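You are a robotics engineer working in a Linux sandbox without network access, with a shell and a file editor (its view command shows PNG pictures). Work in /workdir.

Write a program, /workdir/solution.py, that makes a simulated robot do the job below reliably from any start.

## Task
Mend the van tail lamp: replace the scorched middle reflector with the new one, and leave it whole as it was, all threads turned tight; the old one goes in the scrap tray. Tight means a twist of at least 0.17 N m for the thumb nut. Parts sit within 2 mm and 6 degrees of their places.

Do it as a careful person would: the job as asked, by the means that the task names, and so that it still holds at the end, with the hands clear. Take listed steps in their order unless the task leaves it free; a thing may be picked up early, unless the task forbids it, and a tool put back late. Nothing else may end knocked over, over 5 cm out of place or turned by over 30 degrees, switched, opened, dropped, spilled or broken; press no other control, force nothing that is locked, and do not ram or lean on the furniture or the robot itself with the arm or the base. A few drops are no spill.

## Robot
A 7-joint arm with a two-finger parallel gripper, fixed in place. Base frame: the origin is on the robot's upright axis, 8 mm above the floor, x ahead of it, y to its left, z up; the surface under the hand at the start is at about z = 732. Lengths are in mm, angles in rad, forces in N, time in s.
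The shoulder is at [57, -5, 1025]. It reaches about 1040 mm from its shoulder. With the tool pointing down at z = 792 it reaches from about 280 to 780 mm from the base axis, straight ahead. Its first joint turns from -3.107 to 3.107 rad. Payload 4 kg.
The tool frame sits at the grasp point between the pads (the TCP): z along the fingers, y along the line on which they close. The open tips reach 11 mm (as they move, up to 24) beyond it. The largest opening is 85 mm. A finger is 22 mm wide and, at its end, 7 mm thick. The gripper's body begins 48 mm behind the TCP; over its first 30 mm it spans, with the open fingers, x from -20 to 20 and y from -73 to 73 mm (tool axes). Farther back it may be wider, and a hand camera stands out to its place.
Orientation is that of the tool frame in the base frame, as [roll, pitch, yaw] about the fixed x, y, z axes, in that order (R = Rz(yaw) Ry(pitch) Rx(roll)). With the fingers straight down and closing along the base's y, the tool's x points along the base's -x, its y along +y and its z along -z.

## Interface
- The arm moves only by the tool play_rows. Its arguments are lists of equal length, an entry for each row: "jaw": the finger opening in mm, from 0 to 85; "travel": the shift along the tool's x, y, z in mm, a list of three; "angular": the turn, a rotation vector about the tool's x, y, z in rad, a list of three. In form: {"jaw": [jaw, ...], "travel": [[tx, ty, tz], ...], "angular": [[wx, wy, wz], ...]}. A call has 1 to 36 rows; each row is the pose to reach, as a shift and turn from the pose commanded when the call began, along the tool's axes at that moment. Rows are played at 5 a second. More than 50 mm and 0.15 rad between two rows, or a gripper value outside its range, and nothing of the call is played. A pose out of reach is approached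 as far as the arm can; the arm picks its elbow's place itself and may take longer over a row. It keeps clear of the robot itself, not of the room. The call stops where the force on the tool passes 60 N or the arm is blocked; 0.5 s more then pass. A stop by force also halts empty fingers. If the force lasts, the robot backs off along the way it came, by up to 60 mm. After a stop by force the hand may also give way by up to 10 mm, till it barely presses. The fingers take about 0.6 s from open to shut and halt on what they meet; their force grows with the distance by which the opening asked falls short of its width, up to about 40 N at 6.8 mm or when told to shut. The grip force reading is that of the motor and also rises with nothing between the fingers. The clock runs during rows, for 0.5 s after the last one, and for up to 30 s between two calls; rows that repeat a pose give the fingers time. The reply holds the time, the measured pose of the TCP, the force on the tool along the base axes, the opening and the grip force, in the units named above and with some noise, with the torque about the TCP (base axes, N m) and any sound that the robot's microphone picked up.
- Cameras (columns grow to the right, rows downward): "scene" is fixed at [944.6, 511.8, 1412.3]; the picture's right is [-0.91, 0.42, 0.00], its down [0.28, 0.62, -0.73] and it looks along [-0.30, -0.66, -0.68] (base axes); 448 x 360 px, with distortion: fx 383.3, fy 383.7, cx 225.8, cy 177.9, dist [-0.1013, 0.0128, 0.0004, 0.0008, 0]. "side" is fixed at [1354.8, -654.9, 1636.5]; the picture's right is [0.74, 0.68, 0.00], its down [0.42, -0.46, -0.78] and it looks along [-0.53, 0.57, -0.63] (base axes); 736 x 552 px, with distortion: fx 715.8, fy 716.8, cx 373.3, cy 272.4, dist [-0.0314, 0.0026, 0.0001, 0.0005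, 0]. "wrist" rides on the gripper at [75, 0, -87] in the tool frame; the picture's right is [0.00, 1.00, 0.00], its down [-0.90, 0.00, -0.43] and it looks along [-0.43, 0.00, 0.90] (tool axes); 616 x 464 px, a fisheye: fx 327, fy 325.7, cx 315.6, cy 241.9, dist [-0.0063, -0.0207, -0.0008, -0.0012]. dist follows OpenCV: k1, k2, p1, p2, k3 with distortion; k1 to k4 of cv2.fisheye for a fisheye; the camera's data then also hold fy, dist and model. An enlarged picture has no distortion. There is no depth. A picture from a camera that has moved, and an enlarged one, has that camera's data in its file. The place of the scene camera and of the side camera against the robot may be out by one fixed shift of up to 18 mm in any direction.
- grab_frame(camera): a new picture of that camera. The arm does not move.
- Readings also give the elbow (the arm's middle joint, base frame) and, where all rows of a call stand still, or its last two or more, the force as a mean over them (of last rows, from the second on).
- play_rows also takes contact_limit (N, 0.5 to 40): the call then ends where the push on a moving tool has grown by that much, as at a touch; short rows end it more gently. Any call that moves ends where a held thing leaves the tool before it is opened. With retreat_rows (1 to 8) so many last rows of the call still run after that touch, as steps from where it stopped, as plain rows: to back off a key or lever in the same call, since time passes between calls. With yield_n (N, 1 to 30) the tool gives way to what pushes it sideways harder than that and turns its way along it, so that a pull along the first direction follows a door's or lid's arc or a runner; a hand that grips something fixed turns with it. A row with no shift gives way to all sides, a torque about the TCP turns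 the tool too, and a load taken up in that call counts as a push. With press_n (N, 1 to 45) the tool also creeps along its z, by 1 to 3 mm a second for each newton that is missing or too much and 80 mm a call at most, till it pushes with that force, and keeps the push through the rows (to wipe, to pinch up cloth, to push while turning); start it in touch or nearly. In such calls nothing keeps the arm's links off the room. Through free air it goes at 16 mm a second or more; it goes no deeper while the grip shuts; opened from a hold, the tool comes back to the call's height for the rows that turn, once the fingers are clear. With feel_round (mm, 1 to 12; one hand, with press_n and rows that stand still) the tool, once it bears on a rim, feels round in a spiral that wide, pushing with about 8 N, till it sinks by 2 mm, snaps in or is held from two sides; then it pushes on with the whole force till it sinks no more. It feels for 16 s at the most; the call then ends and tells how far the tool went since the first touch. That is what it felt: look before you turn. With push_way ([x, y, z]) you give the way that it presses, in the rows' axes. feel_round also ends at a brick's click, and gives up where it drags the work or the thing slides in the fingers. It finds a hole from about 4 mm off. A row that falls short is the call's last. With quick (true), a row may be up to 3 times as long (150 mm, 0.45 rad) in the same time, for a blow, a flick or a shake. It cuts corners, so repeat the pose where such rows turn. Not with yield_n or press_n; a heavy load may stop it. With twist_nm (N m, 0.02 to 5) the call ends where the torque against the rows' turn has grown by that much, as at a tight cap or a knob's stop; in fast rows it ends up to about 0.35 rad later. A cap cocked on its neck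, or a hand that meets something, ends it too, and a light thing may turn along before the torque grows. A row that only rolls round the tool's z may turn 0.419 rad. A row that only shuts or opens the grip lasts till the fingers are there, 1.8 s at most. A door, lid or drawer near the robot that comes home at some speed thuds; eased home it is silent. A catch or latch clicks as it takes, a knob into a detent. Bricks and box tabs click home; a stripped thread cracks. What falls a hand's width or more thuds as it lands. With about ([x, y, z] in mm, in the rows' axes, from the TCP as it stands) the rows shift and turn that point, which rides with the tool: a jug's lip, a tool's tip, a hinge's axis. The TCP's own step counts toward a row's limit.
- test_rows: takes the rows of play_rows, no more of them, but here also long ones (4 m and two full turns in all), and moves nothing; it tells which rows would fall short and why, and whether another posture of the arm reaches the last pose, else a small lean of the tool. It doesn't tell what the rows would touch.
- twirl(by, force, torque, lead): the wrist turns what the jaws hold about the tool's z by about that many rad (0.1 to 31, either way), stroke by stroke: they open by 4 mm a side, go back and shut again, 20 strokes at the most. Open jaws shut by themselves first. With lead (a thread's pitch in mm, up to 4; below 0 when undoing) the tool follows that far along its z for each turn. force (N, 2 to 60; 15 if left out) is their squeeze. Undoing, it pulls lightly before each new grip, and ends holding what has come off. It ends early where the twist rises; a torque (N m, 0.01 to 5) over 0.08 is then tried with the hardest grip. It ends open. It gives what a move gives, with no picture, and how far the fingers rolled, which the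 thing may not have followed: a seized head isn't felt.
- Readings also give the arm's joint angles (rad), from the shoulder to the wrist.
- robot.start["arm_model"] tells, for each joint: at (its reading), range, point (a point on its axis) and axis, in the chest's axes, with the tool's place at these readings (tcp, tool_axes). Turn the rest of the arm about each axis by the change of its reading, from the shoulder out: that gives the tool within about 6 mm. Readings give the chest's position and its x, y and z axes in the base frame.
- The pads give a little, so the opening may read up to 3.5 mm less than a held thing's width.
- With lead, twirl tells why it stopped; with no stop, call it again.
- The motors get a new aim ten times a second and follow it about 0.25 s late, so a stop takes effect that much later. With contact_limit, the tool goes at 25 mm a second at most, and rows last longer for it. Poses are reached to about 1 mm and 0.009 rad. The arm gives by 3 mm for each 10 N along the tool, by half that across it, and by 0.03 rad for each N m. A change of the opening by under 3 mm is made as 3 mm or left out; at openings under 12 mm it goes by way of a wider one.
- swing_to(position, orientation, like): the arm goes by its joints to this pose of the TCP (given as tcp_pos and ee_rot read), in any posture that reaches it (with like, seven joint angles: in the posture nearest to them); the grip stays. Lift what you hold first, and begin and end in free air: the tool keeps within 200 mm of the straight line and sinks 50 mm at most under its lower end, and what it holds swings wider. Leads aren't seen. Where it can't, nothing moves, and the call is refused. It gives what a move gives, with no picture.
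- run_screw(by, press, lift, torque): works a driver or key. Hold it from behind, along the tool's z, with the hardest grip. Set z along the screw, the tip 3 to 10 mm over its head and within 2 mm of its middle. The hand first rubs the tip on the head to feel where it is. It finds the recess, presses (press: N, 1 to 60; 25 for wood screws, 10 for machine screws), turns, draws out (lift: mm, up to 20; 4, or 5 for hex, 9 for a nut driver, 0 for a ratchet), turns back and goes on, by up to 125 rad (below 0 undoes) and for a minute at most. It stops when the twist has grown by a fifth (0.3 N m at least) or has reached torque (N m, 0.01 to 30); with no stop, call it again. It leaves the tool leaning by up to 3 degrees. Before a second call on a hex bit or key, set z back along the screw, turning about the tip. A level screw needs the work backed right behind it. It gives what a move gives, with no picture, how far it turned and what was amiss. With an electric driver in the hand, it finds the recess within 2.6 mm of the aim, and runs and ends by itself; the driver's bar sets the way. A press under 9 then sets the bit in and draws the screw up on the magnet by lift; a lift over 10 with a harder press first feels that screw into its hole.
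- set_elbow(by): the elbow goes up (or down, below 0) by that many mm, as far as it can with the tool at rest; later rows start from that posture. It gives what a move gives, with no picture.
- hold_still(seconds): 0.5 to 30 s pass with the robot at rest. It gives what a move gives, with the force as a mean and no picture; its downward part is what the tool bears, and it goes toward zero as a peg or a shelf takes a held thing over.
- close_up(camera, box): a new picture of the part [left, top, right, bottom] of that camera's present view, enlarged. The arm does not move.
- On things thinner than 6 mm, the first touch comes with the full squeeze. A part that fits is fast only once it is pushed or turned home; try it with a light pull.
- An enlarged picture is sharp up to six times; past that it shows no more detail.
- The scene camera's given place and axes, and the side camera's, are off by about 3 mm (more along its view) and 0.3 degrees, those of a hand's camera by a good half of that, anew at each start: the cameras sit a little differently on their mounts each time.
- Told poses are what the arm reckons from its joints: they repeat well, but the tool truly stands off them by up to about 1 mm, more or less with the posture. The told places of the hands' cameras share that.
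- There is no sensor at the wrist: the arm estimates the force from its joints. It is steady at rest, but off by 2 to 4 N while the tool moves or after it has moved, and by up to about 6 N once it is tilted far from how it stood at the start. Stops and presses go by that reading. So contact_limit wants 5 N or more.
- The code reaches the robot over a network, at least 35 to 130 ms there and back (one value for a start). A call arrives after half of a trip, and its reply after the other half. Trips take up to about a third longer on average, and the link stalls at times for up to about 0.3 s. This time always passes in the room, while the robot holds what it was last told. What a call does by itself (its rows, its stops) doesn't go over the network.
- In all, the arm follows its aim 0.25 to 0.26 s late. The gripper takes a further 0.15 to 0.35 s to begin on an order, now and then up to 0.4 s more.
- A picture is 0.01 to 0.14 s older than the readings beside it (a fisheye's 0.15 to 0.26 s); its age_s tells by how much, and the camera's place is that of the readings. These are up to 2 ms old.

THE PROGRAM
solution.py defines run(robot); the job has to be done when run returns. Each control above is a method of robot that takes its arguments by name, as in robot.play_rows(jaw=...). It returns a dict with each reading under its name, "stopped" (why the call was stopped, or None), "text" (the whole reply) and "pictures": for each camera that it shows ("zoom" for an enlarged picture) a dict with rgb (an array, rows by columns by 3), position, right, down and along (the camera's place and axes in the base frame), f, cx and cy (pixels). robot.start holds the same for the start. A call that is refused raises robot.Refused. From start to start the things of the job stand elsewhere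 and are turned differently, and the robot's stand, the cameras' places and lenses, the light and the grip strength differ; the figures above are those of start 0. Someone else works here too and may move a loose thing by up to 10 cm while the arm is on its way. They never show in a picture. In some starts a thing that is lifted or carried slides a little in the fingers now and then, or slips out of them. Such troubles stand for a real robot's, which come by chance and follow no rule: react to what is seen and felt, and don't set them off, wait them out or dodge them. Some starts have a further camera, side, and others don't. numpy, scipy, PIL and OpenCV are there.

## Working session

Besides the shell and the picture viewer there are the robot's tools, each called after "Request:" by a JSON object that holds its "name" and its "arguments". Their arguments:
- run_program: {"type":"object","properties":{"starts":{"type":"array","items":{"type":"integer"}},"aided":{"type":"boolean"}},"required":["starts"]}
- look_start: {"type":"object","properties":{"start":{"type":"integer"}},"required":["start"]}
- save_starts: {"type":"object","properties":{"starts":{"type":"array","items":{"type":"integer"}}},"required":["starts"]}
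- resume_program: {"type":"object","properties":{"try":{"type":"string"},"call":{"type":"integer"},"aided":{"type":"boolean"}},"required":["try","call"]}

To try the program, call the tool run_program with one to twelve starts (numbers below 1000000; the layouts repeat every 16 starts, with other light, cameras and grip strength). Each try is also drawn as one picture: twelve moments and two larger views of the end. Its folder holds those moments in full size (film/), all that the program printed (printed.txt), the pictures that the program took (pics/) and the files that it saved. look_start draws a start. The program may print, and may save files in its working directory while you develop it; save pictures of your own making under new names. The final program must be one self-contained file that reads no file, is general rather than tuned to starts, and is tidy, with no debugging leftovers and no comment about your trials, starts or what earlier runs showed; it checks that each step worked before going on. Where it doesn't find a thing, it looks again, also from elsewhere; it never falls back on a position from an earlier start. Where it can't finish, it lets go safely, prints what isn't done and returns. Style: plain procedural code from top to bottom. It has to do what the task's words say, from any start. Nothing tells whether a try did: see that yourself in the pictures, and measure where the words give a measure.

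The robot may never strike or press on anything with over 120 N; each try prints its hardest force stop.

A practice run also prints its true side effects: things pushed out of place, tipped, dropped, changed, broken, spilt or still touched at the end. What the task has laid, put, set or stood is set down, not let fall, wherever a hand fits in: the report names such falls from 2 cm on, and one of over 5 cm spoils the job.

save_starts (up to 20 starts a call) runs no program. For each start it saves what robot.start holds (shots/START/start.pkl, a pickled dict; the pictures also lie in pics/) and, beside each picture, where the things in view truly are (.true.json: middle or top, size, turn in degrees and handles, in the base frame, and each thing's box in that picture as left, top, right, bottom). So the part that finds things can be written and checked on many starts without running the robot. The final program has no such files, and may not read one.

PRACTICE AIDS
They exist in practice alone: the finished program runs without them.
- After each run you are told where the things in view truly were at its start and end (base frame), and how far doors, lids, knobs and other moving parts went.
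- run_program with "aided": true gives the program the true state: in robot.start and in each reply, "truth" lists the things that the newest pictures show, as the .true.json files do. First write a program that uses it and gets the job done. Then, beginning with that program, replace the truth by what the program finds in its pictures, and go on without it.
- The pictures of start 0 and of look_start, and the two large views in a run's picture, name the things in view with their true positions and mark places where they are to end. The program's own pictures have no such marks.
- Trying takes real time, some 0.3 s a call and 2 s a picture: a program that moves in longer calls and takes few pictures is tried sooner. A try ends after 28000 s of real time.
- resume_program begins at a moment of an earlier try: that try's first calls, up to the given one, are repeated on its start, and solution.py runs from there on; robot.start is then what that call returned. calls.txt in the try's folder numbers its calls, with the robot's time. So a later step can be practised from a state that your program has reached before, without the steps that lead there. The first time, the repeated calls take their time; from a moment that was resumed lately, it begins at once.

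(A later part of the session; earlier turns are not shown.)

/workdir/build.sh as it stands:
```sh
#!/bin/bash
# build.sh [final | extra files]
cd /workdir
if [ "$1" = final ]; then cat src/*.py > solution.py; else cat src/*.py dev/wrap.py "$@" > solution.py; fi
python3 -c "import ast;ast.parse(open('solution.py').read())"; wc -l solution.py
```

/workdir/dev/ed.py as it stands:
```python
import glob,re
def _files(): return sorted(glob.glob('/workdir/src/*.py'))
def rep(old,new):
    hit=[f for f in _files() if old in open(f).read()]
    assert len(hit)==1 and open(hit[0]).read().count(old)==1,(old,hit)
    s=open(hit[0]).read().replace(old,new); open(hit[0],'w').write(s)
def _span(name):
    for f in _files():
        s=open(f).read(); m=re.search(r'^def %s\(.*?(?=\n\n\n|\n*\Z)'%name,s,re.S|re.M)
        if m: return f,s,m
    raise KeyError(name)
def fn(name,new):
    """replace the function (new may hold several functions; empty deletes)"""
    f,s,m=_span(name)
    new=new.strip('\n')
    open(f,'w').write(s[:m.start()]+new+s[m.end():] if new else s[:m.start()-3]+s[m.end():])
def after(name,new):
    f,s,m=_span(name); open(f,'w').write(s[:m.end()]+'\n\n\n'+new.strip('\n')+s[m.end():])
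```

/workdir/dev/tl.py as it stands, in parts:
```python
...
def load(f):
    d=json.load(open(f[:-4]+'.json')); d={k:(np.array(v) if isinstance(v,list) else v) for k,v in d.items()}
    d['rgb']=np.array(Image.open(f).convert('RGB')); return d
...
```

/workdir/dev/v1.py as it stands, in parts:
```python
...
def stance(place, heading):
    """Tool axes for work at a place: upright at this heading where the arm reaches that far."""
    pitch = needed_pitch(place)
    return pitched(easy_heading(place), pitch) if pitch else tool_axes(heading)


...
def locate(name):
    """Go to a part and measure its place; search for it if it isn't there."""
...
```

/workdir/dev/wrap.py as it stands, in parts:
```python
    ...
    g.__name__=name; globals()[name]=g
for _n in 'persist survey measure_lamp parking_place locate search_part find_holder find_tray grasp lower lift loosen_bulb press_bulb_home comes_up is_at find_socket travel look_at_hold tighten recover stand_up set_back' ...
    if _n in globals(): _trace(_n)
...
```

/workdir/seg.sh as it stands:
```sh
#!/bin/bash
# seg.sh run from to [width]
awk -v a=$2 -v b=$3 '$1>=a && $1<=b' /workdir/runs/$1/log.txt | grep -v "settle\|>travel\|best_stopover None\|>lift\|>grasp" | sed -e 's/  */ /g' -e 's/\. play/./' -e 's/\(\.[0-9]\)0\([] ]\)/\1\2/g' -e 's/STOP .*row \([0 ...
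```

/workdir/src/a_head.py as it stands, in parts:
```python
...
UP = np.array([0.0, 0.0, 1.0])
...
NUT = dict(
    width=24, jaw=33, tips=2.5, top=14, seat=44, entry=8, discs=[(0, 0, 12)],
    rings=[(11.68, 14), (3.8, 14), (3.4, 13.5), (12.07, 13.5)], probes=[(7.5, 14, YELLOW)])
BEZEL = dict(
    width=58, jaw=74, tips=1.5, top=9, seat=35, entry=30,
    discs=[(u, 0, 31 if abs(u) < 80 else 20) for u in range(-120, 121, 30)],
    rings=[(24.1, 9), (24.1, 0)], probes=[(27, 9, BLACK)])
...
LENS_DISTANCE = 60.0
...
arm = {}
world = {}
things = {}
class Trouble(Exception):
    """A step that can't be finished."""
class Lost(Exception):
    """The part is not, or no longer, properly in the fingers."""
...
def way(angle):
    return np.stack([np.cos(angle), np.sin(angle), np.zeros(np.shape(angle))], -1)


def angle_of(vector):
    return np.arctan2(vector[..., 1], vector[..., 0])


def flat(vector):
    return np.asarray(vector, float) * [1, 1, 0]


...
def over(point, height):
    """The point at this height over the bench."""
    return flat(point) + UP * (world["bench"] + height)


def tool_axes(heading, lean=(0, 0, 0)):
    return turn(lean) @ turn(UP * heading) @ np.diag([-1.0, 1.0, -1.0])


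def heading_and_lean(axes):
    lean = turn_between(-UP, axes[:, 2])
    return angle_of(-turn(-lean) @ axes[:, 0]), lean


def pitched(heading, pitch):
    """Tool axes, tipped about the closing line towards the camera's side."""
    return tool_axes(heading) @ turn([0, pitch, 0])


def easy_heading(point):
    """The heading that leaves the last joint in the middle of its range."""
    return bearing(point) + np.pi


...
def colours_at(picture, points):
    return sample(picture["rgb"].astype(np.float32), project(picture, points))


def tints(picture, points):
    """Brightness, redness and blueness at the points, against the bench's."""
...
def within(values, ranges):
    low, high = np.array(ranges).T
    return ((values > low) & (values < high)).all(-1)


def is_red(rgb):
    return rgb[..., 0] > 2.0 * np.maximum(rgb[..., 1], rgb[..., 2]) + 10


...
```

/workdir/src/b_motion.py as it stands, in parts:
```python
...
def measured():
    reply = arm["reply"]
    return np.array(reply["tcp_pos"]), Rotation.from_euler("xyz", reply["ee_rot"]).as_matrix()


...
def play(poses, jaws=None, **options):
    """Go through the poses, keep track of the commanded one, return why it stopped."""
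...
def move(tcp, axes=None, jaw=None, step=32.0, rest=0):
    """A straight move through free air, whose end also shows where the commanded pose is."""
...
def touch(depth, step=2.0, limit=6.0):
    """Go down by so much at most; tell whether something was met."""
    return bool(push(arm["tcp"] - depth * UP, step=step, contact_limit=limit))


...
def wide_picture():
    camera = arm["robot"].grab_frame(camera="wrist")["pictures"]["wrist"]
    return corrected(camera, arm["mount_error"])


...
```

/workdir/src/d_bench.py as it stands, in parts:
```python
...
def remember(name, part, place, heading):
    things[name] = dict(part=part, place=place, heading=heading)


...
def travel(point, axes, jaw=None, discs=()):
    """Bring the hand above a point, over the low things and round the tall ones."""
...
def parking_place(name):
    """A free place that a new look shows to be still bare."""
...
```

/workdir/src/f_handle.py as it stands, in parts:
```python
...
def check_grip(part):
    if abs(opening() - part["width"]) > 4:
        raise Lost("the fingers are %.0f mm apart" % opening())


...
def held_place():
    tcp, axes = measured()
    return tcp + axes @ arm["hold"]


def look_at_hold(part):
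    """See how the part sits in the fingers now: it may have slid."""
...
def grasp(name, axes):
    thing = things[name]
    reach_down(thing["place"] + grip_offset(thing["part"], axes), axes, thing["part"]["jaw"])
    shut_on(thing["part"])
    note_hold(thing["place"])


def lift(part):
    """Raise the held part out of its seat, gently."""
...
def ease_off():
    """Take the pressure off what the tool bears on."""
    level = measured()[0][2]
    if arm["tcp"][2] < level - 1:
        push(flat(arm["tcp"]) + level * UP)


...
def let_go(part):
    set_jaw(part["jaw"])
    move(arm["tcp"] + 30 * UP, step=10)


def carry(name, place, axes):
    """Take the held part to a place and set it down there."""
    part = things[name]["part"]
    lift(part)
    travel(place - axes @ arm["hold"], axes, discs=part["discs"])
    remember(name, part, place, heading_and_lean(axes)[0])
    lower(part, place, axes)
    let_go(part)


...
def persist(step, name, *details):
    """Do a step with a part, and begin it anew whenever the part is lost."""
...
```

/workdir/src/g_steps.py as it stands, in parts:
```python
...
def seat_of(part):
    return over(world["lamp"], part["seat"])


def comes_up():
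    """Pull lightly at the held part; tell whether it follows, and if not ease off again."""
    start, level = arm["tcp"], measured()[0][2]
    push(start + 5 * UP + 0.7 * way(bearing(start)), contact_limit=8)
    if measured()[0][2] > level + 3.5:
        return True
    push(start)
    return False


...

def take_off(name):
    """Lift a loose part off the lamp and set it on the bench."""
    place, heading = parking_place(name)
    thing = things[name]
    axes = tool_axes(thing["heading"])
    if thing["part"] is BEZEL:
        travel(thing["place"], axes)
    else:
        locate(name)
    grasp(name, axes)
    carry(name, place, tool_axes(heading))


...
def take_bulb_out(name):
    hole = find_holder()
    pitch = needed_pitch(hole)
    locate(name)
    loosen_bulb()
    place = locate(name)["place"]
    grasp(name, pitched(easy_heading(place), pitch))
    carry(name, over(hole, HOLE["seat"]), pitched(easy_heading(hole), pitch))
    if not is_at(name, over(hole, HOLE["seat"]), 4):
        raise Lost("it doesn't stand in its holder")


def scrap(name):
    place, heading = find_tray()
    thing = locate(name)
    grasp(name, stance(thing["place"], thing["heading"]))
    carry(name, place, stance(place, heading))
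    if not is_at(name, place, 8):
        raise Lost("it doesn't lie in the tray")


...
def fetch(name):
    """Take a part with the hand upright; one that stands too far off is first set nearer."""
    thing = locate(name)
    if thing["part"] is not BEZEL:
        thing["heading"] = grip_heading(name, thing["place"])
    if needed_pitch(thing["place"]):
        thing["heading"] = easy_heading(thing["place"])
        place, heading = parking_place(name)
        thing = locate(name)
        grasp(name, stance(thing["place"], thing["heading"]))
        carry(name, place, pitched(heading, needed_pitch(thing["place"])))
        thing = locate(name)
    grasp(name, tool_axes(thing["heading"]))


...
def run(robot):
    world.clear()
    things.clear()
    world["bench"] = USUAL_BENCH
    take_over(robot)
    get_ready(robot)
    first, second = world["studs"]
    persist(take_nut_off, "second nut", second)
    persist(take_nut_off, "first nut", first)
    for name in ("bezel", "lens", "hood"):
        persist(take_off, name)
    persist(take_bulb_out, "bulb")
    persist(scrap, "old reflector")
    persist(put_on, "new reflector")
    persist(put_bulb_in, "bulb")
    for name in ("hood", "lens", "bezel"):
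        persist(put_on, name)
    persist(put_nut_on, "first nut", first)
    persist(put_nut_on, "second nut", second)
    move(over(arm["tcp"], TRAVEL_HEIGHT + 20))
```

View /workdir/pics/m1.png

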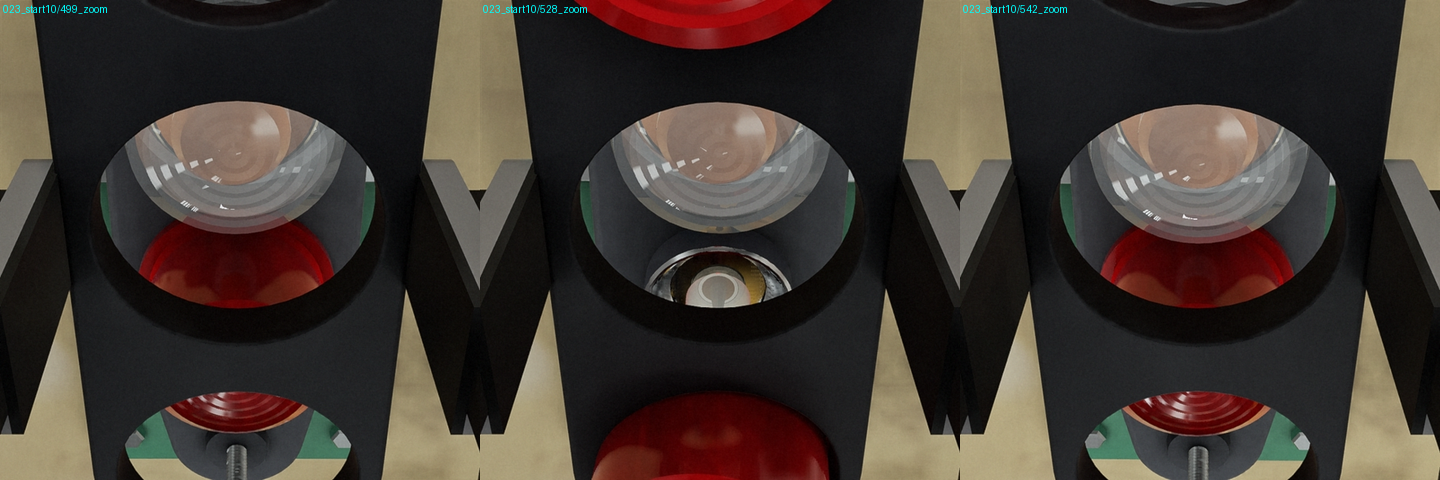

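```bash
cd /workdir && cat > /tmp/e.py <<'E'
exec(open('/workdir/dev/ed.py').read())
fn('lower','''
def feel_round():
    """Rub the held part about on what it bears on, till it sinks in."""
    play([(arm["tcp"], arm["axes"])] * 3, press_n=7, feel_round=3)
    arm["tcp"], arm["axes"] = measured()


def lower(part, place, axes):
    """Lower the held part until it rests in its place, trying round about if it catches."""
    clear = part["entry"] + 3
    for x, y in [(0, 0), (0, 0), (1, 0), (-1, 0), (0, 1), (0, -1)]:
        move(place - axes @ arm["hold"] + (clear + 12) * UP, axes, step=10, rest=2)
        look_at_hold(part)
        aside = flat(x * axes[:, 0] + y * axes[:, 1])
        move(place + aside - axes @ arm["hold"] + clear * UP, axes, step=6)
        touch(clear + 6)
        for _ in range(3):
            if part is BEZEL and held_place()[2] > place[2] + 2:
                feel_round()
        check_grip(part)
        ease_off()
        if held_place()[2] < place[2] + 2:
            return
    raise Lost("it doesn't go into its place")
''')
fn('carry','''
def carry(name, place, axes):
    """Take the lifted part to a place and set it down there."""
    part = things[name]["part"]
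    travel(place - axes @ arm["hold"], axes, discs=part["discs"])
    remember(name, part, place, heading_and_lean(axes)[0])
    lower(part, place, axes)
    let_go(part)
''')
rep('''comes_up():
            return carry''','''comes_up():
            lift(NUT)
            return carry''')
fn('take_off','''
def windows_are_clear():
    """Look whether the walls of the held bezel's windows show, with no lens caught in them."""
    along = arm["axes"][:, 0]
    walls = 24.6 * way(angle_of(-along) + np.linspace(-0.6, 0.6, 9)) + 8 * UP
    points = held_place() + walls + np.array([-1, 0, 1])[:, None, None] * LENS_DISTANCE * along
    move(arm["tcp"], rest=1)
    picture = wide_picture()
    bare = within(tints(picture, points), SHADE) & ~is_red(colours_at(picture, points))
    return bare.mean(1).min() > 0.5


def take_bezel_off(name):
    place, heading = parking_place(name)
    axes = tool_axes(world["along"])
    travel(world["lamp"], axes)
    for _ in range(4):
        pick_up(name, axes)
        if windows_are_clear():
            return carry(name, place, tool_axes(heading))
        lower(BEZEL, seat_of(BEZEL), axes)
        let_go(BEZEL)
    raise Trouble("a lens sticks in the bezel")


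def take_off(name):
    """Lift a loose part off the lamp and set it on the bench."""
    place, heading = parking_place(name)
    pick_up(name, tool_axes(locate(name)["heading"]))
    carry(name, place, tool_axes(heading))
''')
after('lift','''
def pick_up(name, axes):
    grasp(name, axes)
    lift(things[name]["part"])
''')
rep('''    grasp(name, pitched(easy_heading(place), pitch))
    carry(name, over(hole''','''    pick_up(name, pitched(easy_heading(place), pitch))
    carry(name, over(hole''')
rep('''    grasp(name, pitched(easy_heading(place), pitch))
    carry(name, over(socket''','''    pick_up(name, pitched(easy_heading(place), pitch))
    carry(name, over(socket''')
rep('''    grasp(name, stance(thing["place"], thing["heading"]))
    carry(name, place, stance''','''    pick_up(name, stance(thing["place"], thing["heading"]))
    carry(name, place, stance''')
rep('''        grasp(name, stance(thing["place"], thing["heading"]))''','''        pick_up(name, stance(thing["place"], thing["heading"]))''')
rep('''    grasp(name, tool_axes(thing["heading"]))''','''    pick_up(name, tool_axes(thing["heading"]))''')
rep('''    for name in ("bezel", "lens", "hood"):
''','''    persist(take_bezel_off, "bezel")
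    for name in ("lens", "hood"):
''')
rep('''BLACK = ''','''SHADE = [(-9, -1.2), (-9, 9), (-9, 9)]
BLACK = ''')
E
python3 /tmp/e.py; sed -i "s/travel look_at_hold/travel look_at_hold windows_are_clear feel_round/" dev/wrap.py; cat > /tmp/a.py <<'E'
exec(open('/workdir/dev/t7.py').read())
for f in (499,528):
    p=load(f'runs/023_start10/pics/{f}_zoom.png')['rgb'].astype(float); H=p.shape[0]; b=np.log(p[int(.15*H),int(.03*H)]+4)
    for y,x in ((.67,.5),(.76,.5),(.42,.6),(.05,.5),(.9,.5)): print(f,y,p[int(y*H),int(x*H)],np.log(p[int(y*H),int(x*H)]+4)-b)
E
python3 /tmp/a.py; ./build.sh
```

```text
499 0.67 [11.  9.  7.] [-2.24 -2.27 -2.18]
499 0.76 [32. 33. 36.] [-1.37 -1.23 -0.89]
499 0.42 [99. 94. 95.] [-0.31 -0.25  0.02]
499 0.05 [23. 18. 19.] [-1.65 -1.75 -1.44]
499 0.9 [108.  67.  66.] [-0.23 -0.57 -0.33]
528 0.67 [11. 10. 10.] [-2.24 -2.22 -1.95]
528 0.76 [24. 21. 22.] [-1.62 -1.64 -1.33]
528 0.42 [128. 127. 126.] [-0.07  0.02  0.28]
528 0.05 [159.   8.  11.] [ 0.14 -2.37 -1.88]
528 0.9 [78.  7.  5.] [-0.54 -2.46 -2.39]
1371 solution.py
```

Request:
{"name": "run_program", "arguments": {"starts": [4008,7311,90010,123457,555555,77,260,31337,600006,818,10011,24012], "aided": true}}

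```text
start 4008: the program ran to its end; ended at 1020 s after 486 calls; force stops 0; side effects: none; picture: runs/024_start4008/film.png
truly, at the start (base frame, mm): reflector middle [882.0, 20.0, 755.0], turned 68.0 degrees; amber bulb hood middle [714.0, -11.0, 791.0], turned 91.0 degrees; lamp lens middle [715.0, -71.0, 793.0], turned 91.0 degrees; lamp lens middle [714.0, -11.0, 793.0], turned 91.0 degrees; lamp lens middle [714.0, 49.0, 793.0], turned 91.0 degrees; lamp bezel middle [714.0, -11.0, 784.0], turned 91.0 degrees; thumb nut middle [716.0, -133.0, 796.0], turned 91.0 degrees; thumb nut middle [713.0, 111.0, 796.0], turned 91.0 degrees; scorched middle reflector middle [714.0, -11.0, 777.0], turned 91.0 degrees; lamp scrap top [668.0, -282.0, 749.0], turned 91.0 degrees; spray can middle [317.0, 513.0, 845.0], turned 91.0 degrees; leaflet middle [394.0, -16.0, 877.0], turned 77.0 degrees; bulb holder middle [651.0, 238.0, 753.0], turned 91.0 degrees
truly, at the end (base frame, mm): reflector middle [715.0, -11.0, 777.0], turned -22.0 degrees; amber bulb hood middle [715.0, -11.0, 791.0], turned 90.0 degrees; lamp lens middle [715.0, -71.0, 793.0], turned 91.0 degrees; lamp lens middle [714.0, -11.0, 793.0], turned 91.0 degrees; lamp lens middle [714.0, 49.0, 793.0], turned 91.0 degrees; lamp bezel middle [715.0, -11.0, 784.0], turned 91.0 degrees; thumb nut middle [716.0, -133.0, 796.0], turned 127.0 degrees; thumb nut middle [713.0, 111.0, 796.0], turned 123.0 degrees; scorched middle reflector middle [659.0, -278.0, 759.0], turned -180.0 degrees; lamp scrap top [668.0, -282.0, 749.0], turned 91.0 degrees; bulb holder middle [651.0, 238.0, 753.0], turned 91.0 degrees; leaflet middle [394.0, -16.0, 877.0], turned 77.0 degrees; scrap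 tray middle [668.0, -282.0, 760.0], turned 91.0 degrees

start 7311: the program ran to its end; ended at 892 s after 456 calls; force stops 0; side effects: none; picture: runs/024_start7311/film.png
truly, at the start (base frame, mm): reflector middle [59.0, -546.0, 754.0], turned 139.0 degrees; amber bulb hood middle [353.0, -561.0, 791.0], turned -138.0 degrees; lamp lens middle [397.0, -520.0, 793.0], turned -138.0 degrees; lamp lens middle [353.0, -561.0, 793.0], turned -138.0 degrees; lamp lens middle [309.0, -601.0, 793.0], turned -138.0 degrees; lamp bezel middle [353.0, -561.0, 784.0], turned -138.0 degrees; thumb nut middle [443.0, -478.0, 795.0], turned -138.0 degrees; thumb nut middle [263.0, -643.0, 795.0], turned -138.0 degrees; scorched middle reflector middle [353.0, -561.0, 776.0], turned -138.0 degrees; lamp scrap top [586.0, -415.0, 748.0], turned -138.0 degrees
truly, at the end (base frame, mm): reflector middle [353.0, -561.0, 776.0], turned 92.0 degrees; amber bulb hood middle [353.0, -561.0, 791.0], turned -138.0 degrees; lamp lens middle [397.0, -520.0, 793.0], turned -138.0 degrees; lamp lens middle [353.0, -561.0, 793.0], turned -138.0 degrees; lamp lens middle [309.0, -601.0, 793.0], turned -138.0 degrees; lamp bezel middle [353.0, -561.0, 784.0], turned -138.0 degrees; thumb nut middle [443.0, -478.0, 795.0], turned -128.0 degrees; thumb nut middle [263.0, -643.0, 795.0], turned -98.0 degrees; scorched middle reflector middle [578.0, -409.0, 758.0], turned -48.0 degrees; lamp scrap top [586.0, -415.0, 748.0], turned -138.0 degrees; scrap tray middle [586.0, -415.0, 759.0], turned -138.0 degrees; leaflet middle [589.0, -757.0, 877.0], turned -124.0 degrees; bulb holder middle [208.0, -774.0, 752.0], turned -138.0 degrees

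start 90010: the program ran to its end; ended at 1068 s after 515 calls; force stops 0; side effects: none; picture: runs/024_start90010/film.png
truly, at the start (base frame, mm): reflector middle [853.0, 68.0, 757.0], turned 122.0 degrees; amber bulb hood middle [747.0, -59.0, 793.0], turned 90.0 degrees; lamp lens middle [747.0, -119.0, 795.0], turned 90.0 degrees; lamp lens middle [747.0, -59.0, 795.0], turned 90.0 degrees; lamp lens middle [748.0, 1.0, 795.0], turned 90.0 degrees; lamp bezel middle [747.0, -59.0, 787.0], turned 90.0 degrees; thumb nut middle [746.0, -181.0, 798.0], turned 90.0 degrees; thumb nut middle [748.0, 63.0, 798.0], turned 90.0 degrees; scorched middle reflector middle [747.0, -59.0, 779.0], turned 90.0 degrees; lamp scrap top [695.0, -329.0, 751.0], turned 90.0 degrees; leaflet middle [511.0, 31.0, 880.0], turned 98.0 degrees; bulb holder middle [689.0, 191.0, 755.0], turned 90.0 degrees; spray can middle [361.0, 474.0, 847.0], turned 90.0 degrees
truly, at the end (base frame, mm): reflector middle [747.0, -59.0, 779.0], turned 27.0 degrees; amber bulb hood middle [748.0, -59.0, 793.0], turned 89.0 degrees; lamp lens middle [747.0, -119.0, 795.0], turned 90.0 degrees; lamp lens middle [747.0, -59.0, 795.0], turned 90.0 degrees; lamp lens middle [748.0, 1.0, 795.0], turned 90.0 degrees; lamp bezel middle [748.0, -59.0, 787.0], turned 90.0 degrees; thumb nut middle [746.0, -181.0, 798.0], turned 128.0 degrees; thumb nut middle [748.0, 63.0, 798.0], turned 117.0 degrees; scorched middle reflector middle [687.0, -324.0, 761.0], turned -179.0 degrees; lamp scrap top [695.0, -329.0, 751.0], turned 90.0 degrees; bulb holder middle [689.0, 192.0, 755.0], turned 89.0 degrees; leaflet middle [511.0, 31.0, 880.0], turned 98.0 degrees; scrap tray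 middle [695.0, -329.0, 762.0], turned 90.0 degrees

start 123457: the program ran to its end; ended at 460 s after 226 calls; force stops 0; side effects: none; picture: runs/024_start123457/film.png
truly, at the start (base frame, mm): reflector middle [745.0, 143.0, 741.0], turned 178.0 degrees; amber bulb hood middle [706.0, -36.0, 778.0], turned 88.0 degrees; lamp lens middle [704.0, -96.0, 780.0], turned 88.0 degrees; lamp lens middle [706.0, -36.0, 780.0], turned 88.0 degrees; lamp lens middle [708.0, 24.0, 780.0], turned 88.0 degrees; lamp bezel middle [706.0, -36.0, 771.0], turned 88.0 degrees; thumb nut middle [701.0, -158.0, 782.0], turned 88.0 degrees; thumb nut middle [711.0, 86.0, 782.0], turned 88.0 degrees; scorched middle reflector middle [706.0, -36.0, 763.0], turned 88.0 degrees; lamp scrap top [646.0, -304.0, 735.0], turned 88.0 degrees; parts box middle [298.0, -501.0, 781.0], turned 88.0 degrees; leaflet middle [403.0, -22.0, 864.0], turned 76.0 degrees; scrap tray middle [646.0, -304.0, 746.0], turned 88.0 degrees
truly, at the end (base frame, mm): reflector middle [745.0, 143.0, 741.0], turned 178.0 degrees; amber bulb hood middle [706.0, -36.0, 778.0], turned 88.0 degrees; lamp lens middle [703.0, -96.0, 780.0], turned 88.0 degrees; lamp lens middle [706.0, -36.0, 780.0], turned 88.0 degrees; lamp lens middle [708.0, 24.0, 780.0], turned 88.0 degrees; lamp bezel middle [706.0, -36.0, 771.0], turned 88.0 degrees; thumb nut middle [617.0, -156.0, 738.0], turned -9.0 degrees; thumb nut middle [625.0, 84.0, 738.0], turned -8.0 degrees; scorched middle reflector middle [706.0, -36.0, 763.0], turned 88.0 degrees; lamp scrap top [646.0, -304.0, 735.0], turned 88.0 degrees; bulb holder middle [655.0, 216.0, 739.0], turned 88.0 degrees; scrap tray middle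 [646.0, -304.0, 746.0], turned 88.0 degrees; leaflet middle [403.0, -22.0, 864.0], turned 76.0 degrees
The bezel has to be taken again: it slipped out of the fingers.
Traceback (most recent call last):
  File "solution.py", line 1368, in run
    try: (globals().get('_resume') or _run)(_Proxy(robot))
         ~~~~~~~~~~~~~~~~~~~~~~~~~~~~~~~~~~^^^^^^^^^^^^^^^
  File "solution.py", line 1278, in run
    persist(take_bezel_off, "bezel")
    ~~~~~~~^^^^^^^^^^^^^^^^^^^^^^^^^
  File "solution.py", line 1335, in g
    try: r=fn(*a,**k)
           ~~^^^^^^^^
  File "solution.py", line 1034, in persist
    return step(name, *details)
  File "solution.py", line 1100, in take_bezel_off
    raise Trouble("a lens sticks in the bezel")
<run_path>.Trouble: a lens sticks in the bezel

start 555555: the program ran to its end; ended at 916 s after 475 calls; force stops 0; side effects: none; picture: runs/024_start555555/film.png
truly, at the start (base frame, mm): reflector middle [755.0, 171.0, 746.0], turned -172.0 degrees; amber bulb hood middle [709.0, -65.0, 782.0], turned 85.0 degrees; lamp lens middle [703.0, -125.0, 784.0], turned 85.0 degrees; lamp lens middle [709.0, -65.0, 784.0], turned 85.0 degrees; lamp lens middle [714.0, -6.0, 784.0], turned 85.0 degrees; lamp bezel middle [708.0, -65.0, 775.0], turned 85.0 degrees; thumb nut middle [697.0, -187.0, 787.0], turned 85.0 degrees; thumb nut middle [720.0, 56.0, 787.0], turned 85.0 degrees; scorched middle reflector middle [709.0, -65.0, 768.0], turned 85.0 degrees; lamp scrap top [634.0, -329.0, 740.0], turned 85.0 degrees; leaflet middle [453.0, 60.0, 869.0], turned 101.0 degrees; bulb holder middle [672.0, 189.0, 744.0], turned 85.0 degrees
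truly, at the end (base frame, mm): reflector middle [709.0, -65.0, 768.0], turned 79.0 degrees; amber bulb hood middle [709.0, -65.0, 782.0], turned 85.0 degrees; lamp lens middle [703.0, -125.0, 784.0], turned 85.0 degrees; lamp lens middle [709.0, -65.0, 784.0], turned 84.0 degrees; lamp lens middle [714.0, -6.0, 784.0], turned 85.0 degrees; lamp bezel middle [709.0, -65.0, 775.0], turned 85.0 degrees; thumb nut middle [697.0, -187.0, 787.0], turned 115.0 degrees; thumb nut middle [720.0, 56.0, 787.0], turned 114.0 degrees; scorched middle reflector middle [626.0, -324.0, 750.0], turned 175.0 degrees; lamp scrap top [634.0, -329.0, 740.0], turned 85.0 degrees; bulb holder middle [671.0, 189.0, 744.0], turned 84.0 degrees; leaflet middle [453.0, 60.0, 869.0], turned 101.0 degrees; scrap tray middle [634.0, -329.0, 751.0], turned 85.0 degrees

start 77: the program ran to its end; ended at 1107 s after 526 calls; force stops 0; side effects: none; picture: runs/024_start77/film.png
truly, at the start (base frame, mm): reflector middle [887.0, 3.0, 757.0], turned -103.0 degrees; amber bulb hood middle [742.0, -57.0, 794.0], turned 92.0 degrees; lamp lens middle [744.0, -117.0, 796.0], turned 92.0 degrees; lamp lens middle [742.0, -57.0, 796.0], turned 92.0 degrees; lamp lens middle [739.0, 3.0, 796.0], turned 92.0 degrees; lamp bezel middle [741.0, -57.0, 787.0], turned 92.0 degrees; thumb nut middle [746.0, -179.0, 798.0], turned 92.0 degrees; thumb nut middle [737.0, 65.0, 798.0], turned 92.0 degrees; scorched middle reflector middle [742.0, -57.0, 779.0], turned 92.0 degrees; lamp scrap top [701.0, -329.0, 751.0], turned 92.0 degrees; leaflet middle [490.0, -50.0, 880.0], turned 102.0 degrees; bulb holder middle [673.0, 190.0, 755.0], turned 92.0 degrees; scrap tray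 middle [701.0, -329.0, 762.0], turned 92.0 degrees
truly, at the end (base frame, mm): reflector middle [742.0, -57.0, 779.0], turned 169.0 degrees; amber bulb hood middle [742.0, -58.0, 794.0], turned 109.0 degrees; lamp lens middle [744.0, -117.0, 796.0], turned 92.0 degrees; lamp lens middle [742.0, -57.0, 796.0], turned 92.0 degrees; lamp lens middle [739.0, 3.0, 796.0], turned 92.0 degrees; lamp bezel middle [742.0, -57.0, 787.0], turned 92.0 degrees; thumb nut middle [746.0, -179.0, 798.0], turned 116.0 degrees; thumb nut middle [737.0, 65.0, 798.0], turned 139.0 degrees; scorched middle reflector middle [692.0, -324.0, 761.0], turned 153.0 degrees; lamp scrap top [701.0, -329.0, 751.0], turned 92.0 degrees; scrap tray middle [701.0, -329.0, 762.0], turned 92.0 degrees; leaflet middle [490.0, -50.0, 880.0], turned 102.0 degrees; bulb holder middle [672.0, 190.0, 755.0], turned 91.0 degrees
The first nut has to be taken again: it slipped out of the fingers.

start 260: the program ran to its end; ended at 701 s after 391 calls; force stops 0; side effects: none; picture: runs/024_start260/film.png
truly, at the start (base frame, mm): reflector middle [875.0, -23.0, 760.0], turned 85.0 degrees; amber bulb hood middle [743.0, -38.0, 796.0], turned 84.0 degrees; lamp lens middle [737.0, -98.0, 798.0], turned 84.0 degrees; lamp lens middle [743.0, -38.0, 798.0], turned 84.0 degrees; lamp lens middle [748.0, 21.0, 798.0], turned 84.0 degrees; lamp bezel middle [742.0, -38.0, 789.0], turned 84.0 degrees; thumb nut middle [731.0, -160.0, 801.0], turned 84.0 degrees; thumb nut middle [754.0, 83.0, 801.0], turned 84.0 degrees; scorched middle reflector middle [743.0, -38.0, 782.0], turned 84.0 degrees; lamp scrap top [667.0, -302.0, 754.0], turned 84.0 degrees; leaflet middle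 [427.0, -33.0, 882.0], turned 79.0 degrees; scrap tray middle [667.0, -302.0, 765.0], turned 84.0 degrees; parts box middle [308.0, -478.0, 800.0], turned 84.0 degrees
truly, at the end (base frame, mm): reflector middle [743.0, -38.0, 782.0], turned 165.0 degrees; amber bulb hood middle [743.0, -38.0, 796.0], turned 82.0 degrees; lamp lens middle [737.0, -98.0, 798.0], turned 84.0 degrees; lamp lens middle [744.0, -38.0, 798.0], turned 76.0 degrees; lamp lens middle [748.0, 21.0, 798.0], turned 84.0 degrees; lamp bezel middle [743.0, -38.0, 789.0], turned 84.0 degrees; thumb nut middle [654.0, -135.0, 757.0], turned -15.0 degrees; thumb nut middle [671.0, 82.0, 757.0], turned -10.0 degrees; scorched middle reflector middle [658.0, -298.0, 764.0], turned -6.0 degrees; lamp scrap top [667.0, -302.0, 754.0], turned 84.0 degrees; bulb holder middle [706.0, 216.0, 758.0], turned 84.0 degrees; leaflet middle [427.0, -33.0, 882.0], turned 79.0 degrees
The bezel has to be taken again: it slipped out of the fingers.
^^^^^
  File "solution.py", line 1335, in g
    try: r=fn(*a,**k)
           ~~^^^^^^^^
  File "solution.py", line 1034, in persist
    return step(name, *details)
  File "solution.py", line 1184, in put_on
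    fetch(name)
    ~~~~~^^^^^^
  File "solution.py", line 1168, in fetch
    thing = locate(name)
  File "solution.py", line 1335, in g
    try: r=fn(*a,**k)
           ~~^^^^^^^^
  File "solution.py", line 869, in locate
    search_part(name)
    ~~~~~~~~~~~^^^^^^
  File "solution.py", line 1335, in g
    try: r=fn(*a,**k)
           ~~^^^^^^^^
  File "solution.py", line 826, in search_part
    raise Trouble("the %s is not in sight" % name)
<run_path>.Trouble: the bezel is not in sight

start 31337: the program ran to its end; ended at 1013 s after 492 calls; force stops 0; side effects: none; picture: runs/024_start31337/film.png
truly, at the start (base frame, mm): reflector middle [797.0, -100.0, 740.0], turned 72.0 degrees; amber bulb hood middle [698.0, -79.0, 777.0], turned 86.0 degrees; lamp lens middle [694.0, -139.0, 779.0], turned 86.0 degrees; lamp lens middle [698.0, -79.0, 779.0], turned 86.0 degrees; lamp lens middle [702.0, -19.0, 779.0], turned 86.0 degrees; lamp bezel middle [698.0, -79.0, 770.0], turned 86.0 degrees; thumb nut middle [690.0, -200.0, 781.0], turned 86.0 degrees; thumb nut middle [707.0, 43.0, 781.0], turned 86.0 degrees; scorched middle reflector middle [698.0, -79.0, 762.0], turned 86.0 degrees; lamp scrap top [629.0, -345.0, 734.0], turned 86.0 degrees; leaflet middle [457.0, -47.0, 863.0], turned 92.0 degrees; bulb holder middle [656.0, 175.0, 738.0], turned 86.0 degrees; spray can middle [346.0, 477.0, 830.0], turned 86.0 degrees
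truly, at the end (base frame, mm): reflector middle [698.0, -79.0, 762.0], turned -14.0 degrees; amber bulb hood middle [699.0, -78.0, 777.0], turned 86.0 degrees; lamp lens middle [694.0, -139.0, 779.0], turned 86.0 degrees; lamp lens middle [698.0, -79.0, 779.0], turned 86.0 degrees; lamp lens middle [702.0, -19.0, 779.0], turned 86.0 degrees; lamp bezel middle [699.0, -79.0, 770.0], turned 86.0 degrees; thumb nut middle [690.0, -200.0, 781.0], turned 117.0 degrees; thumb nut middle [707.0, 43.0, 781.0], turned 105.0 degrees; scorched middle reflector middle [622.0, -339.0, 744.0], turned 176.0 degrees; lamp scrap top [629.0, -345.0, 734.0], turned 86.0 degrees; bulb holder middle [656.0, 175.0, 738.0], turned 86.0 degrees; leaflet middle [457.0, -47.0, 863.0], turned 92.0 degrees; scrap tray middle [629.0, -345.0, 745.0], turned 86.0 degrees

start 600006: the program ran to its end; ended at 1006 s after 488 calls; force stops 0; side effects: none; picture: runs/024_start600006/film.png
truly, at the start (base frame, mm): reflector middle [722.0, 332.0, 740.0], turned -111.0 degrees; amber bulb hood middle [712.0, 104.0, 777.0], turned 95.0 degrees; lamp lens middle [717.0, 44.0, 779.0], turned 95.0 degrees; lamp lens middle [712.0, 104.0, 779.0], turned 95.0 degrees; lamp lens middle [706.0, 164.0, 779.0], turned 95.0 degrees; lamp bezel middle [711.0, 104.0, 770.0], turned 95.0 degrees; thumb nut middle [723.0, -17.0, 781.0], turned 95.0 degrees; thumb nut middle [700.0, 226.0, 781.0], turned 95.0 degrees; scorched middle reflector middle [712.0, 104.0, 762.0], turned 95.0 degrees; lamp scrap top [687.0, -169.0, 734.0], turned 95.0 degrees; leaflet middle [405.0, 50.0, 863.0], turned 105.0 degrees; scrap tray middle [687.0, -169.0, 745.0], turned 95.0 degrees;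 bulb holder middle [628.0, 347.0, 738.0], turned 95.0 degrees
truly, at the end (base frame, mm): reflector middle [712.0, 105.0, 762.0], turned -42.0 degrees; amber bulb hood middle [712.0, 105.0, 777.0], turned 96.0 degrees; lamp lens middle [717.0, 44.0, 779.0], turned 95.0 degrees; lamp lens middle [712.0, 105.0, 779.0], turned 96.0 degrees; lamp lens middle [706.0, 164.0, 779.0], turned 95.0 degrees; lamp bezel middle [712.0, 104.0, 770.0], turned 96.0 degrees; thumb nut middle [723.0, -17.0, 781.0], turned 121.0 degrees; thumb nut middle [700.0, 226.0, 781.0], turned 130.0 degrees; scorched middle reflector middle [678.0, -166.0, 744.0], turned 5.0 degrees; lamp scrap top [687.0, -169.0, 734.0], turned 95.0 degrees; scrap tray middle [687.0, -169.0, 745.0], turned 95.0 degrees; leaflet middle [405.0, 50.0, 863.0], turned 105.0 degrees; bulb holder middle [628.0, 348.0, 738.0], turned 96.0 degrees

start 818: the program ran to its end; ended at 1052 s after 498 calls; force stops 0; side effects: none; picture: runs/024_start818/film.png
truly, at the start (base frame, mm): reflector middle [758.0, 216.0, 741.0], turned 169.0 degrees; amber bulb hood middle [724.0, -27.0, 778.0], turned 96.0 degrees; lamp lens middle [730.0, -86.0, 780.0], turned 96.0 degrees; lamp lens middle [724.0, -27.0, 780.0], turned 96.0 degrees; lamp lens middle [717.0, 33.0, 780.0], turned 96.0 degrees; lamp bezel middle [724.0, -27.0, 771.0], turned 96.0 degrees; thumb nut middle [736.0, -148.0, 782.0], turned 96.0 degrees; thumb nut middle [711.0, 95.0, 782.0], turned 96.0 degrees; scorched middle reflector middle [724.0, -27.0, 763.0], turned 96.0 degrees; lamp scrap top [702.0, -300.0, 735.0], turned 96.0 degrees; leaflet middle [396.0, -78.0, 864.0], turned 92.0 degrees; scrap tray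 middle [702.0, -300.0, 746.0], turned 96.0 degrees; parts box middle [385.0, -544.0, 781.0], turned 96.0 degrees
truly, at the end (base frame, mm): reflector middle [724.0, -26.0, 763.0], turned 67.0 degrees; amber bulb hood middle [724.0, -26.0, 778.0], turned 97.0 degrees; lamp lens middle [730.0, -86.0, 780.0], turned 96.0 degrees; lamp lens middle [724.0, -27.0, 780.0], turned 96.0 degrees; lamp lens middle [717.0, 33.0, 780.0], turned 96.0 degrees; lamp bezel middle [724.0, -27.0, 771.0], turned 96.0 degrees; thumb nut middle [736.0, -148.0, 782.0], turned 125.0 degrees; thumb nut middle [711.0, 95.0, 782.0], turned 133.0 degrees; scorched middle reflector middle [694.0, -296.0, 745.0], turned -174.0 degrees; lamp scrap top [702.0, -300.0, 735.0], turned 96.0 degrees; scrap tray middle [702.0, -300.0, 746.0], turned 96.0 degrees; leaflet middle [396.0, -78.0, 864.0], turned 92.0 degrees; bulb holder middle [638.0, 216.0, 739.0], turned 96.0 degrees

start 10011: the program ran to its end; ended at 1104 s after 497 calls; force stops 0; side effects: none; picture: runs/024_start10011/film.png
truly, at the start (base frame, mm): reflector middle [299.0, -514.0, 743.0], turned -6.0 degrees; amber bulb hood middle [428.0, -499.0, 779.0], turned -129.0 degrees; lamp lens middle [466.0, -453.0, 781.0], turned -129.0 degrees; lamp lens middle [428.0, -499.0, 781.0], turned -129.0 degrees; lamp lens middle [390.0, -546.0, 781.0], turned -129.0 degrees; lamp bezel middle [429.0, -499.0, 772.0], turned -129.0 degrees; thumb nut middle [506.0, -405.0, 784.0], turned -129.0 degrees; thumb nut middle [351.0, -593.0, 784.0], turned -129.0 degrees; scorched middle reflector middle [428.0, -499.0, 765.0], turned -129.0 degrees; lamp scrap top [639.0, -323.0, 737.0], turned -129.0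 degrees
truly, at the end (base frame, mm): reflector middle [428.0, -500.0, 765.0], turned -63.0 degrees; amber bulb hood middle [428.0, -500.0, 779.0], turned -121.0 degrees; lamp lens middle [467.0, -453.0, 781.0], turned -129.0 degrees; lamp lens middle [428.0, -499.0, 781.0], turned -132.0 degrees; lamp lens middle [390.0, -546.0, 781.0], turned -129.0 degrees; lamp bezel middle [428.0, -500.0, 772.0], turned -130.0 degrees; thumb nut middle [506.0, -405.0, 784.0], turned -112.0 degrees; thumb nut middle [351.0, -593.0, 784.0], turned -100.0 degrees; scorched middle reflector middle [631.0, -317.0, 747.0], turned -47.0 degrees; lamp scrap top [639.0, -323.0, 737.0], turned -129.0 degrees; scrap tray middle [639.0, -323.0, 748.0], turned -129.0 degrees; leaflet middle [634.0, -634.0, 866.0], turned -121.0 degrees; bulb holder middle [316.0, -730.0, 741.0], turned -129.0 degrees

start 24012: the program ran to its end; ended at 1063 s after 499 calls; force stops 0; side effects: none; picture: runs/024_start24012/film.png
truly, at the start (base frame, mm): reflector middle [800.0, 311.0, 747.0], turned 115.0 degrees; amber bulb hood middle [752.0, 102.0, 784.0], turned 95.0 degrees; lamp lens middle [757.0, 42.0, 786.0], turned 95.0 degrees; lamp lens middle [752.0, 102.0, 786.0], turned 95.0 degrees; lamp lens middle [747.0, 161.0, 786.0], turned 95.0 degrees; lamp bezel middle [751.0, 101.0, 777.0], turned 95.0 degrees; thumb nut middle [762.0, -20.0, 788.0], turned 95.0 degrees; thumb nut middle [741.0, 223.0, 788.0], turned 95.0 degrees; scorched middle reflector middle [752.0, 102.0, 769.0], turned 95.0 degrees; lamp scrap top [724.0, -172.0, 741.0], turned 95.0 degrees; leaflet middle [418.0, -39.0, 870.0], turned 88.0 degrees
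truly, at the end (base frame, mm): reflector middle [752.0, 102.0, 769.0], turned -174.0 degrees; amber bulb hood middle [752.0, 102.0, 784.0], turned 95.0 degrees; lamp lens middle [757.0, 42.0, 786.0], turned 95.0 degrees; lamp lens middle [752.0, 102.0, 786.0], turned 94.0 degrees; lamp lens middle [747.0, 161.0, 786.0], turned 95.0 degrees; lamp bezel middle [752.0, 101.0, 777.0], turned 95.0 degrees; thumb nut middle [762.0, -20.0, 788.0], turned 122.0 degrees; thumb nut middle [741.0, 223.0, 788.0], turned 129.0 degrees; scorched middle reflector middle [715.0, -169.0, 751.0], turned 3.0 degrees; lamp scrap top [724.0, -172.0, 741.0], turned 95.0 degrees; scrap tray middle [724.0, -172.0, 752.0], turned 95.0 degrees; leaflet middle [418.0, -39.0, 870.0], turned 88.0 degrees; bulb holder middle [670.0, 346.0, 745.0], turned 95.0 degrees
```

```bash
cd /workdir && for r in 123457 77 260; do grep -n "left the tool" runs/024_start$r/log.txt | cut -c1-20; done; ./seg.sh 024_start123457 128 160 150 | grep -v "match_rings\|^ *[0-9]* [0-9]* >"
```

```text
316: 173   378   . p
803: 399   713   . p
745: 368   670   . p
 128 307 . 1 (618.0 -155.8 26.1) e (-0.1 -0.1 -0.0) h2.896/0.003 F [-2.69 0.68 3.03] Mz -0.08 w 32.9 g 0.1 j7 -0.41 
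 129 308 . 3 (618.7 -156.3 56.5) e (0.6 -0.6 0.4) h2.896/0.002 F [-0.7 0.7 -0.5] Mz -0.1 w 32.9 g 0.1 j7 -0.39 
 130 310 . 3 (618.7 -155.5 108.4) e (0.4 0.4 0.4) h2.896/0.002 F [-0.2 1.1 1.3] Mz -0.19 w 32.9 g 0.1 j7 -0.35 
 131 313 . 12 (569.6 -83.6 108.0) e (-0.3 0.0 0.0) h1.273/0.005 F [-1.1 -0.7 1.7] Mz -0.23 w 84.8 g 0.1 j7 -1.89 
 132 313 <parking_place [(569.9 -83.6 0.0) 1.27]
 133 315 . 5 (705.8 -34.9 106.7) e (-0.1 0.7 -1.3) h1.534/0.003 F [-2.9 0.8 1.8] Mz -0.12 w 84.8 g 0.1 j7 -1.7 
 134 316 . 1 (705.5 -36.2 80.9) e (-0.4 -0.6 -0.4) h1.533/0.003 F [-0.7 2.2 2.8] Mz -0.08 w 74.0 g 0.1 j7 -1.7 
 135 318 . 6 conta=8 (705.2 -36.1 55.0) e (-0.7 -0.5 -0.3) h1.533/0.003 F [-0.7 0.9 3.1] Mz -0.07 w 74.0 g 0.0 j7 -1.7 
 136 320 . 1 (705.2 -36.0 55.3) e (-0.7 -0.4 0.0) h1.533/0.003 F [-0.8 0.76 3.11] Mz -0.05 w 57.6 g 42.6 j7 -1.7 
 136 320 hold (-0.3 -0.0 20.3)
 137 323 . 11 conta=9 (706.1 -35.8 98.2) e (0.2 -0.2 0.9) h1.535/0.003 F [-0.4 -0.9 -0.1] Mz -0.28 w 57.6 g 42.7 j7 -1.69 
 137 323 TRUTH lamp bezel (706.0 -36.0 81.2) yaw 88.0 tilt 0
 138 324 . 2 (706.0 -36.1 97.8) e (0.1 -0.5 0.5) h1.533/0.003 F [-0.41 -0.81 -0.11] Mz -0.29 w 57.6 g 43.1 j7 -1.69 
 139 324 <windows_are_clear False
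 140 325 . 3 (706.1 -36.2 100.4) e (0.2 -0.2 0.1) h1.533/0.003 F [-0.41 -0.05 -0.24] Mz -0.09 w 57.6 g 41.8 j7 -1.69 
 140 325 TRUTH lamp bezel (706.0 -36.0 84.2) yaw 88.0 tilt 0
 141 325 =match_in_depth [(706.1 -35.2 79.3) 0.45] err amber bulb hood [0.1 0.8]
 141 325 hold (-0.3 0.0 20.3)
 142 327 . 3 (706.2 -36.0 88.2) e (0.3 -0.0 -0.1) h1.533/0.003 F [-2.6 0.6 1.7] Mz -0.01 w 57.6 g 42.9 j7 -1.7 
 142 327 TRUTH lamp bezel (706.0 -36.0 72.2) yaw 88.0 tilt 0
 143 332 . 20 conta=6.0 (706.2 -36.5 55.2) e (0.2 -0.5 6.0) h1.533/0.003 F [-2.4 0.3 3.4] Mz -0.11 w 57.6 g 42.9 j7 -1.7 STOP20 the force on the tool 
 143 332 TRUTH lamp bezel (706.0 -36.0 39.2) yaw 88.0 tilt 0
 144 333 . 1 (706.2 -36.5 55.2) e (0.2 -0.5 -0.0) h1.533/0.003 F [-2.37 0.16 3.33] Mz -0.1 w 74.8 g 0.1 j7 -1.7 
 145 334 . 3 (706.2 -35.8 85.1) e (0.2 0.2 -0.1) h1.535/0.002 F [-1.0 -0.1 1.9] Mz -0.11 w 74.8 g 0.1 j7 -1.69 
 146 335 . 1 (705.0 -36.0 80.7) e (-0.9 -0.4 -0.6) h1.535/0.003 F [-1.2 -0.2 3.1] Mz -0.13 w 74.8 g 0.2 j7 -1.69 
 147 336 . 6 conta=8 (705.4 -35.8 55.3) e (-0.5 -0.2 0.0) h1.533/0.003 F [0.7 -0.1 3.2] Mz -0.04 w 74.8 g 0.2 j7 -1.7 
 148 338 . 1 (706.3 -35.9 55.8) e (0.4 -0.3 0.5) h1.533/0.003 F [0.5 0.36 3.12] Mz 0.03 w 57.6 g 43.1 j7 -1.7 
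 148 338 hold (-0.3 0.0 20.8)
 149 341 . 11 conta=9 (706.0 -35.7 97.5) e (0.1 -0.1 0.2) h1.533/0.005 F [1.0 0.5 1.3] Mz -0.23 w 57.6 g 42.9 j7 -1.69 
 149 341 TRUTH lamp bezel (706.0 -36.0 80.2) yaw 88.0 tilt 0
 150 342 . 2 (705.9 -35.8 97.0) e (-0.0 -0.2 -0.3) h1.533/0.004 F [1.09 0.53 1.3] Mz -0.22 w 57.6 g 42.3 j7 -1.69 
 151 342 <windows_are_clear False
 152 343 . 3 (705.8 -35.9 100.7) e (-0.1 0.0 -0.1) h1.533/0.004 F [1.5 0.65 1.98] Mz -0.06 w 57.6 g 42.9 j7 -1.69 
 152 343 TRUTH lamp bezel (706.0 -36.0 84.2) yaw 88.0 tilt 0
 153 343 =match_in_depth [(706.0 -35.0 79.1) 0.45] err amber bulb hood [-0.0 1.0]
 153 343 hold (-0.3 -0.0 20.7)
 154 346 . 3 (705.9 -35.7 89.6) e (-0.0 0.2 0.9) h1.533/0.004 F [-0.7 2.4 2.9] Mz 0.02 w 57.6 g 42.5 j7 -1.69 
 154 346 TRUTH lamp bezel (706.0 -36.0 72.2) yaw 88.0 tilt 0
 155 351 . 20 conta=6.0 (706.3 -36.3 55.9) e (0.4 -0.4 6.0) h1.533/0.004 F [-0.5 1.7 2.9] Mz -0.12 w 57.6 g 42.4 j7 -1.7 STOP20 the force on the tool 
 155 351 TRUTH lamp bezel (706.0 -36.0 39.2) yaw 88.0 tilt 0
 156 352 . 1 (706.3 -36.3 55.8) e (0.4 -0.4 -0.1) h1.533/0.004 F [-0.26 1.75 2.46] Mz -0.13 w 74.8 g 0.0 j7 -1.7 
 157 353 . 3 (705.7 -35.3 85.9) e (-0.2 0.6 -0.0) h1.533/0.004 F [-1.5 0.0 1.9] Mz -0.09 w 74.8 g 0.0 j7 -1.7 
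 158 354 . 1 (706.3 -35.8 81.3) e (0.4 -0.2 0.0) h1.533/0.004 F [-0.7 0.4 4.0] Mz 0.0 w 74.8 g 0.0 j7 -1.7 
 159 356 . 6 conta=8 (706.1 -35.5 55.0) e (0.2 0.1 -0.3) h1.533/0.004 F [-1.0 0.7 3.9] Mz 0.12 w 74.8 g 0.1 j7 -1.7 
 160 357 . 1 (705.8 -35.8 55.2) e (-0.1 -0.2 -0.1) h1.540/0.004 F [-1.47 0.75 3.12] Mz -0.11 w 57.6 g 43.0 j7 -1.69 
 160 357 hold (-0.2 -0.0 20.2)
```

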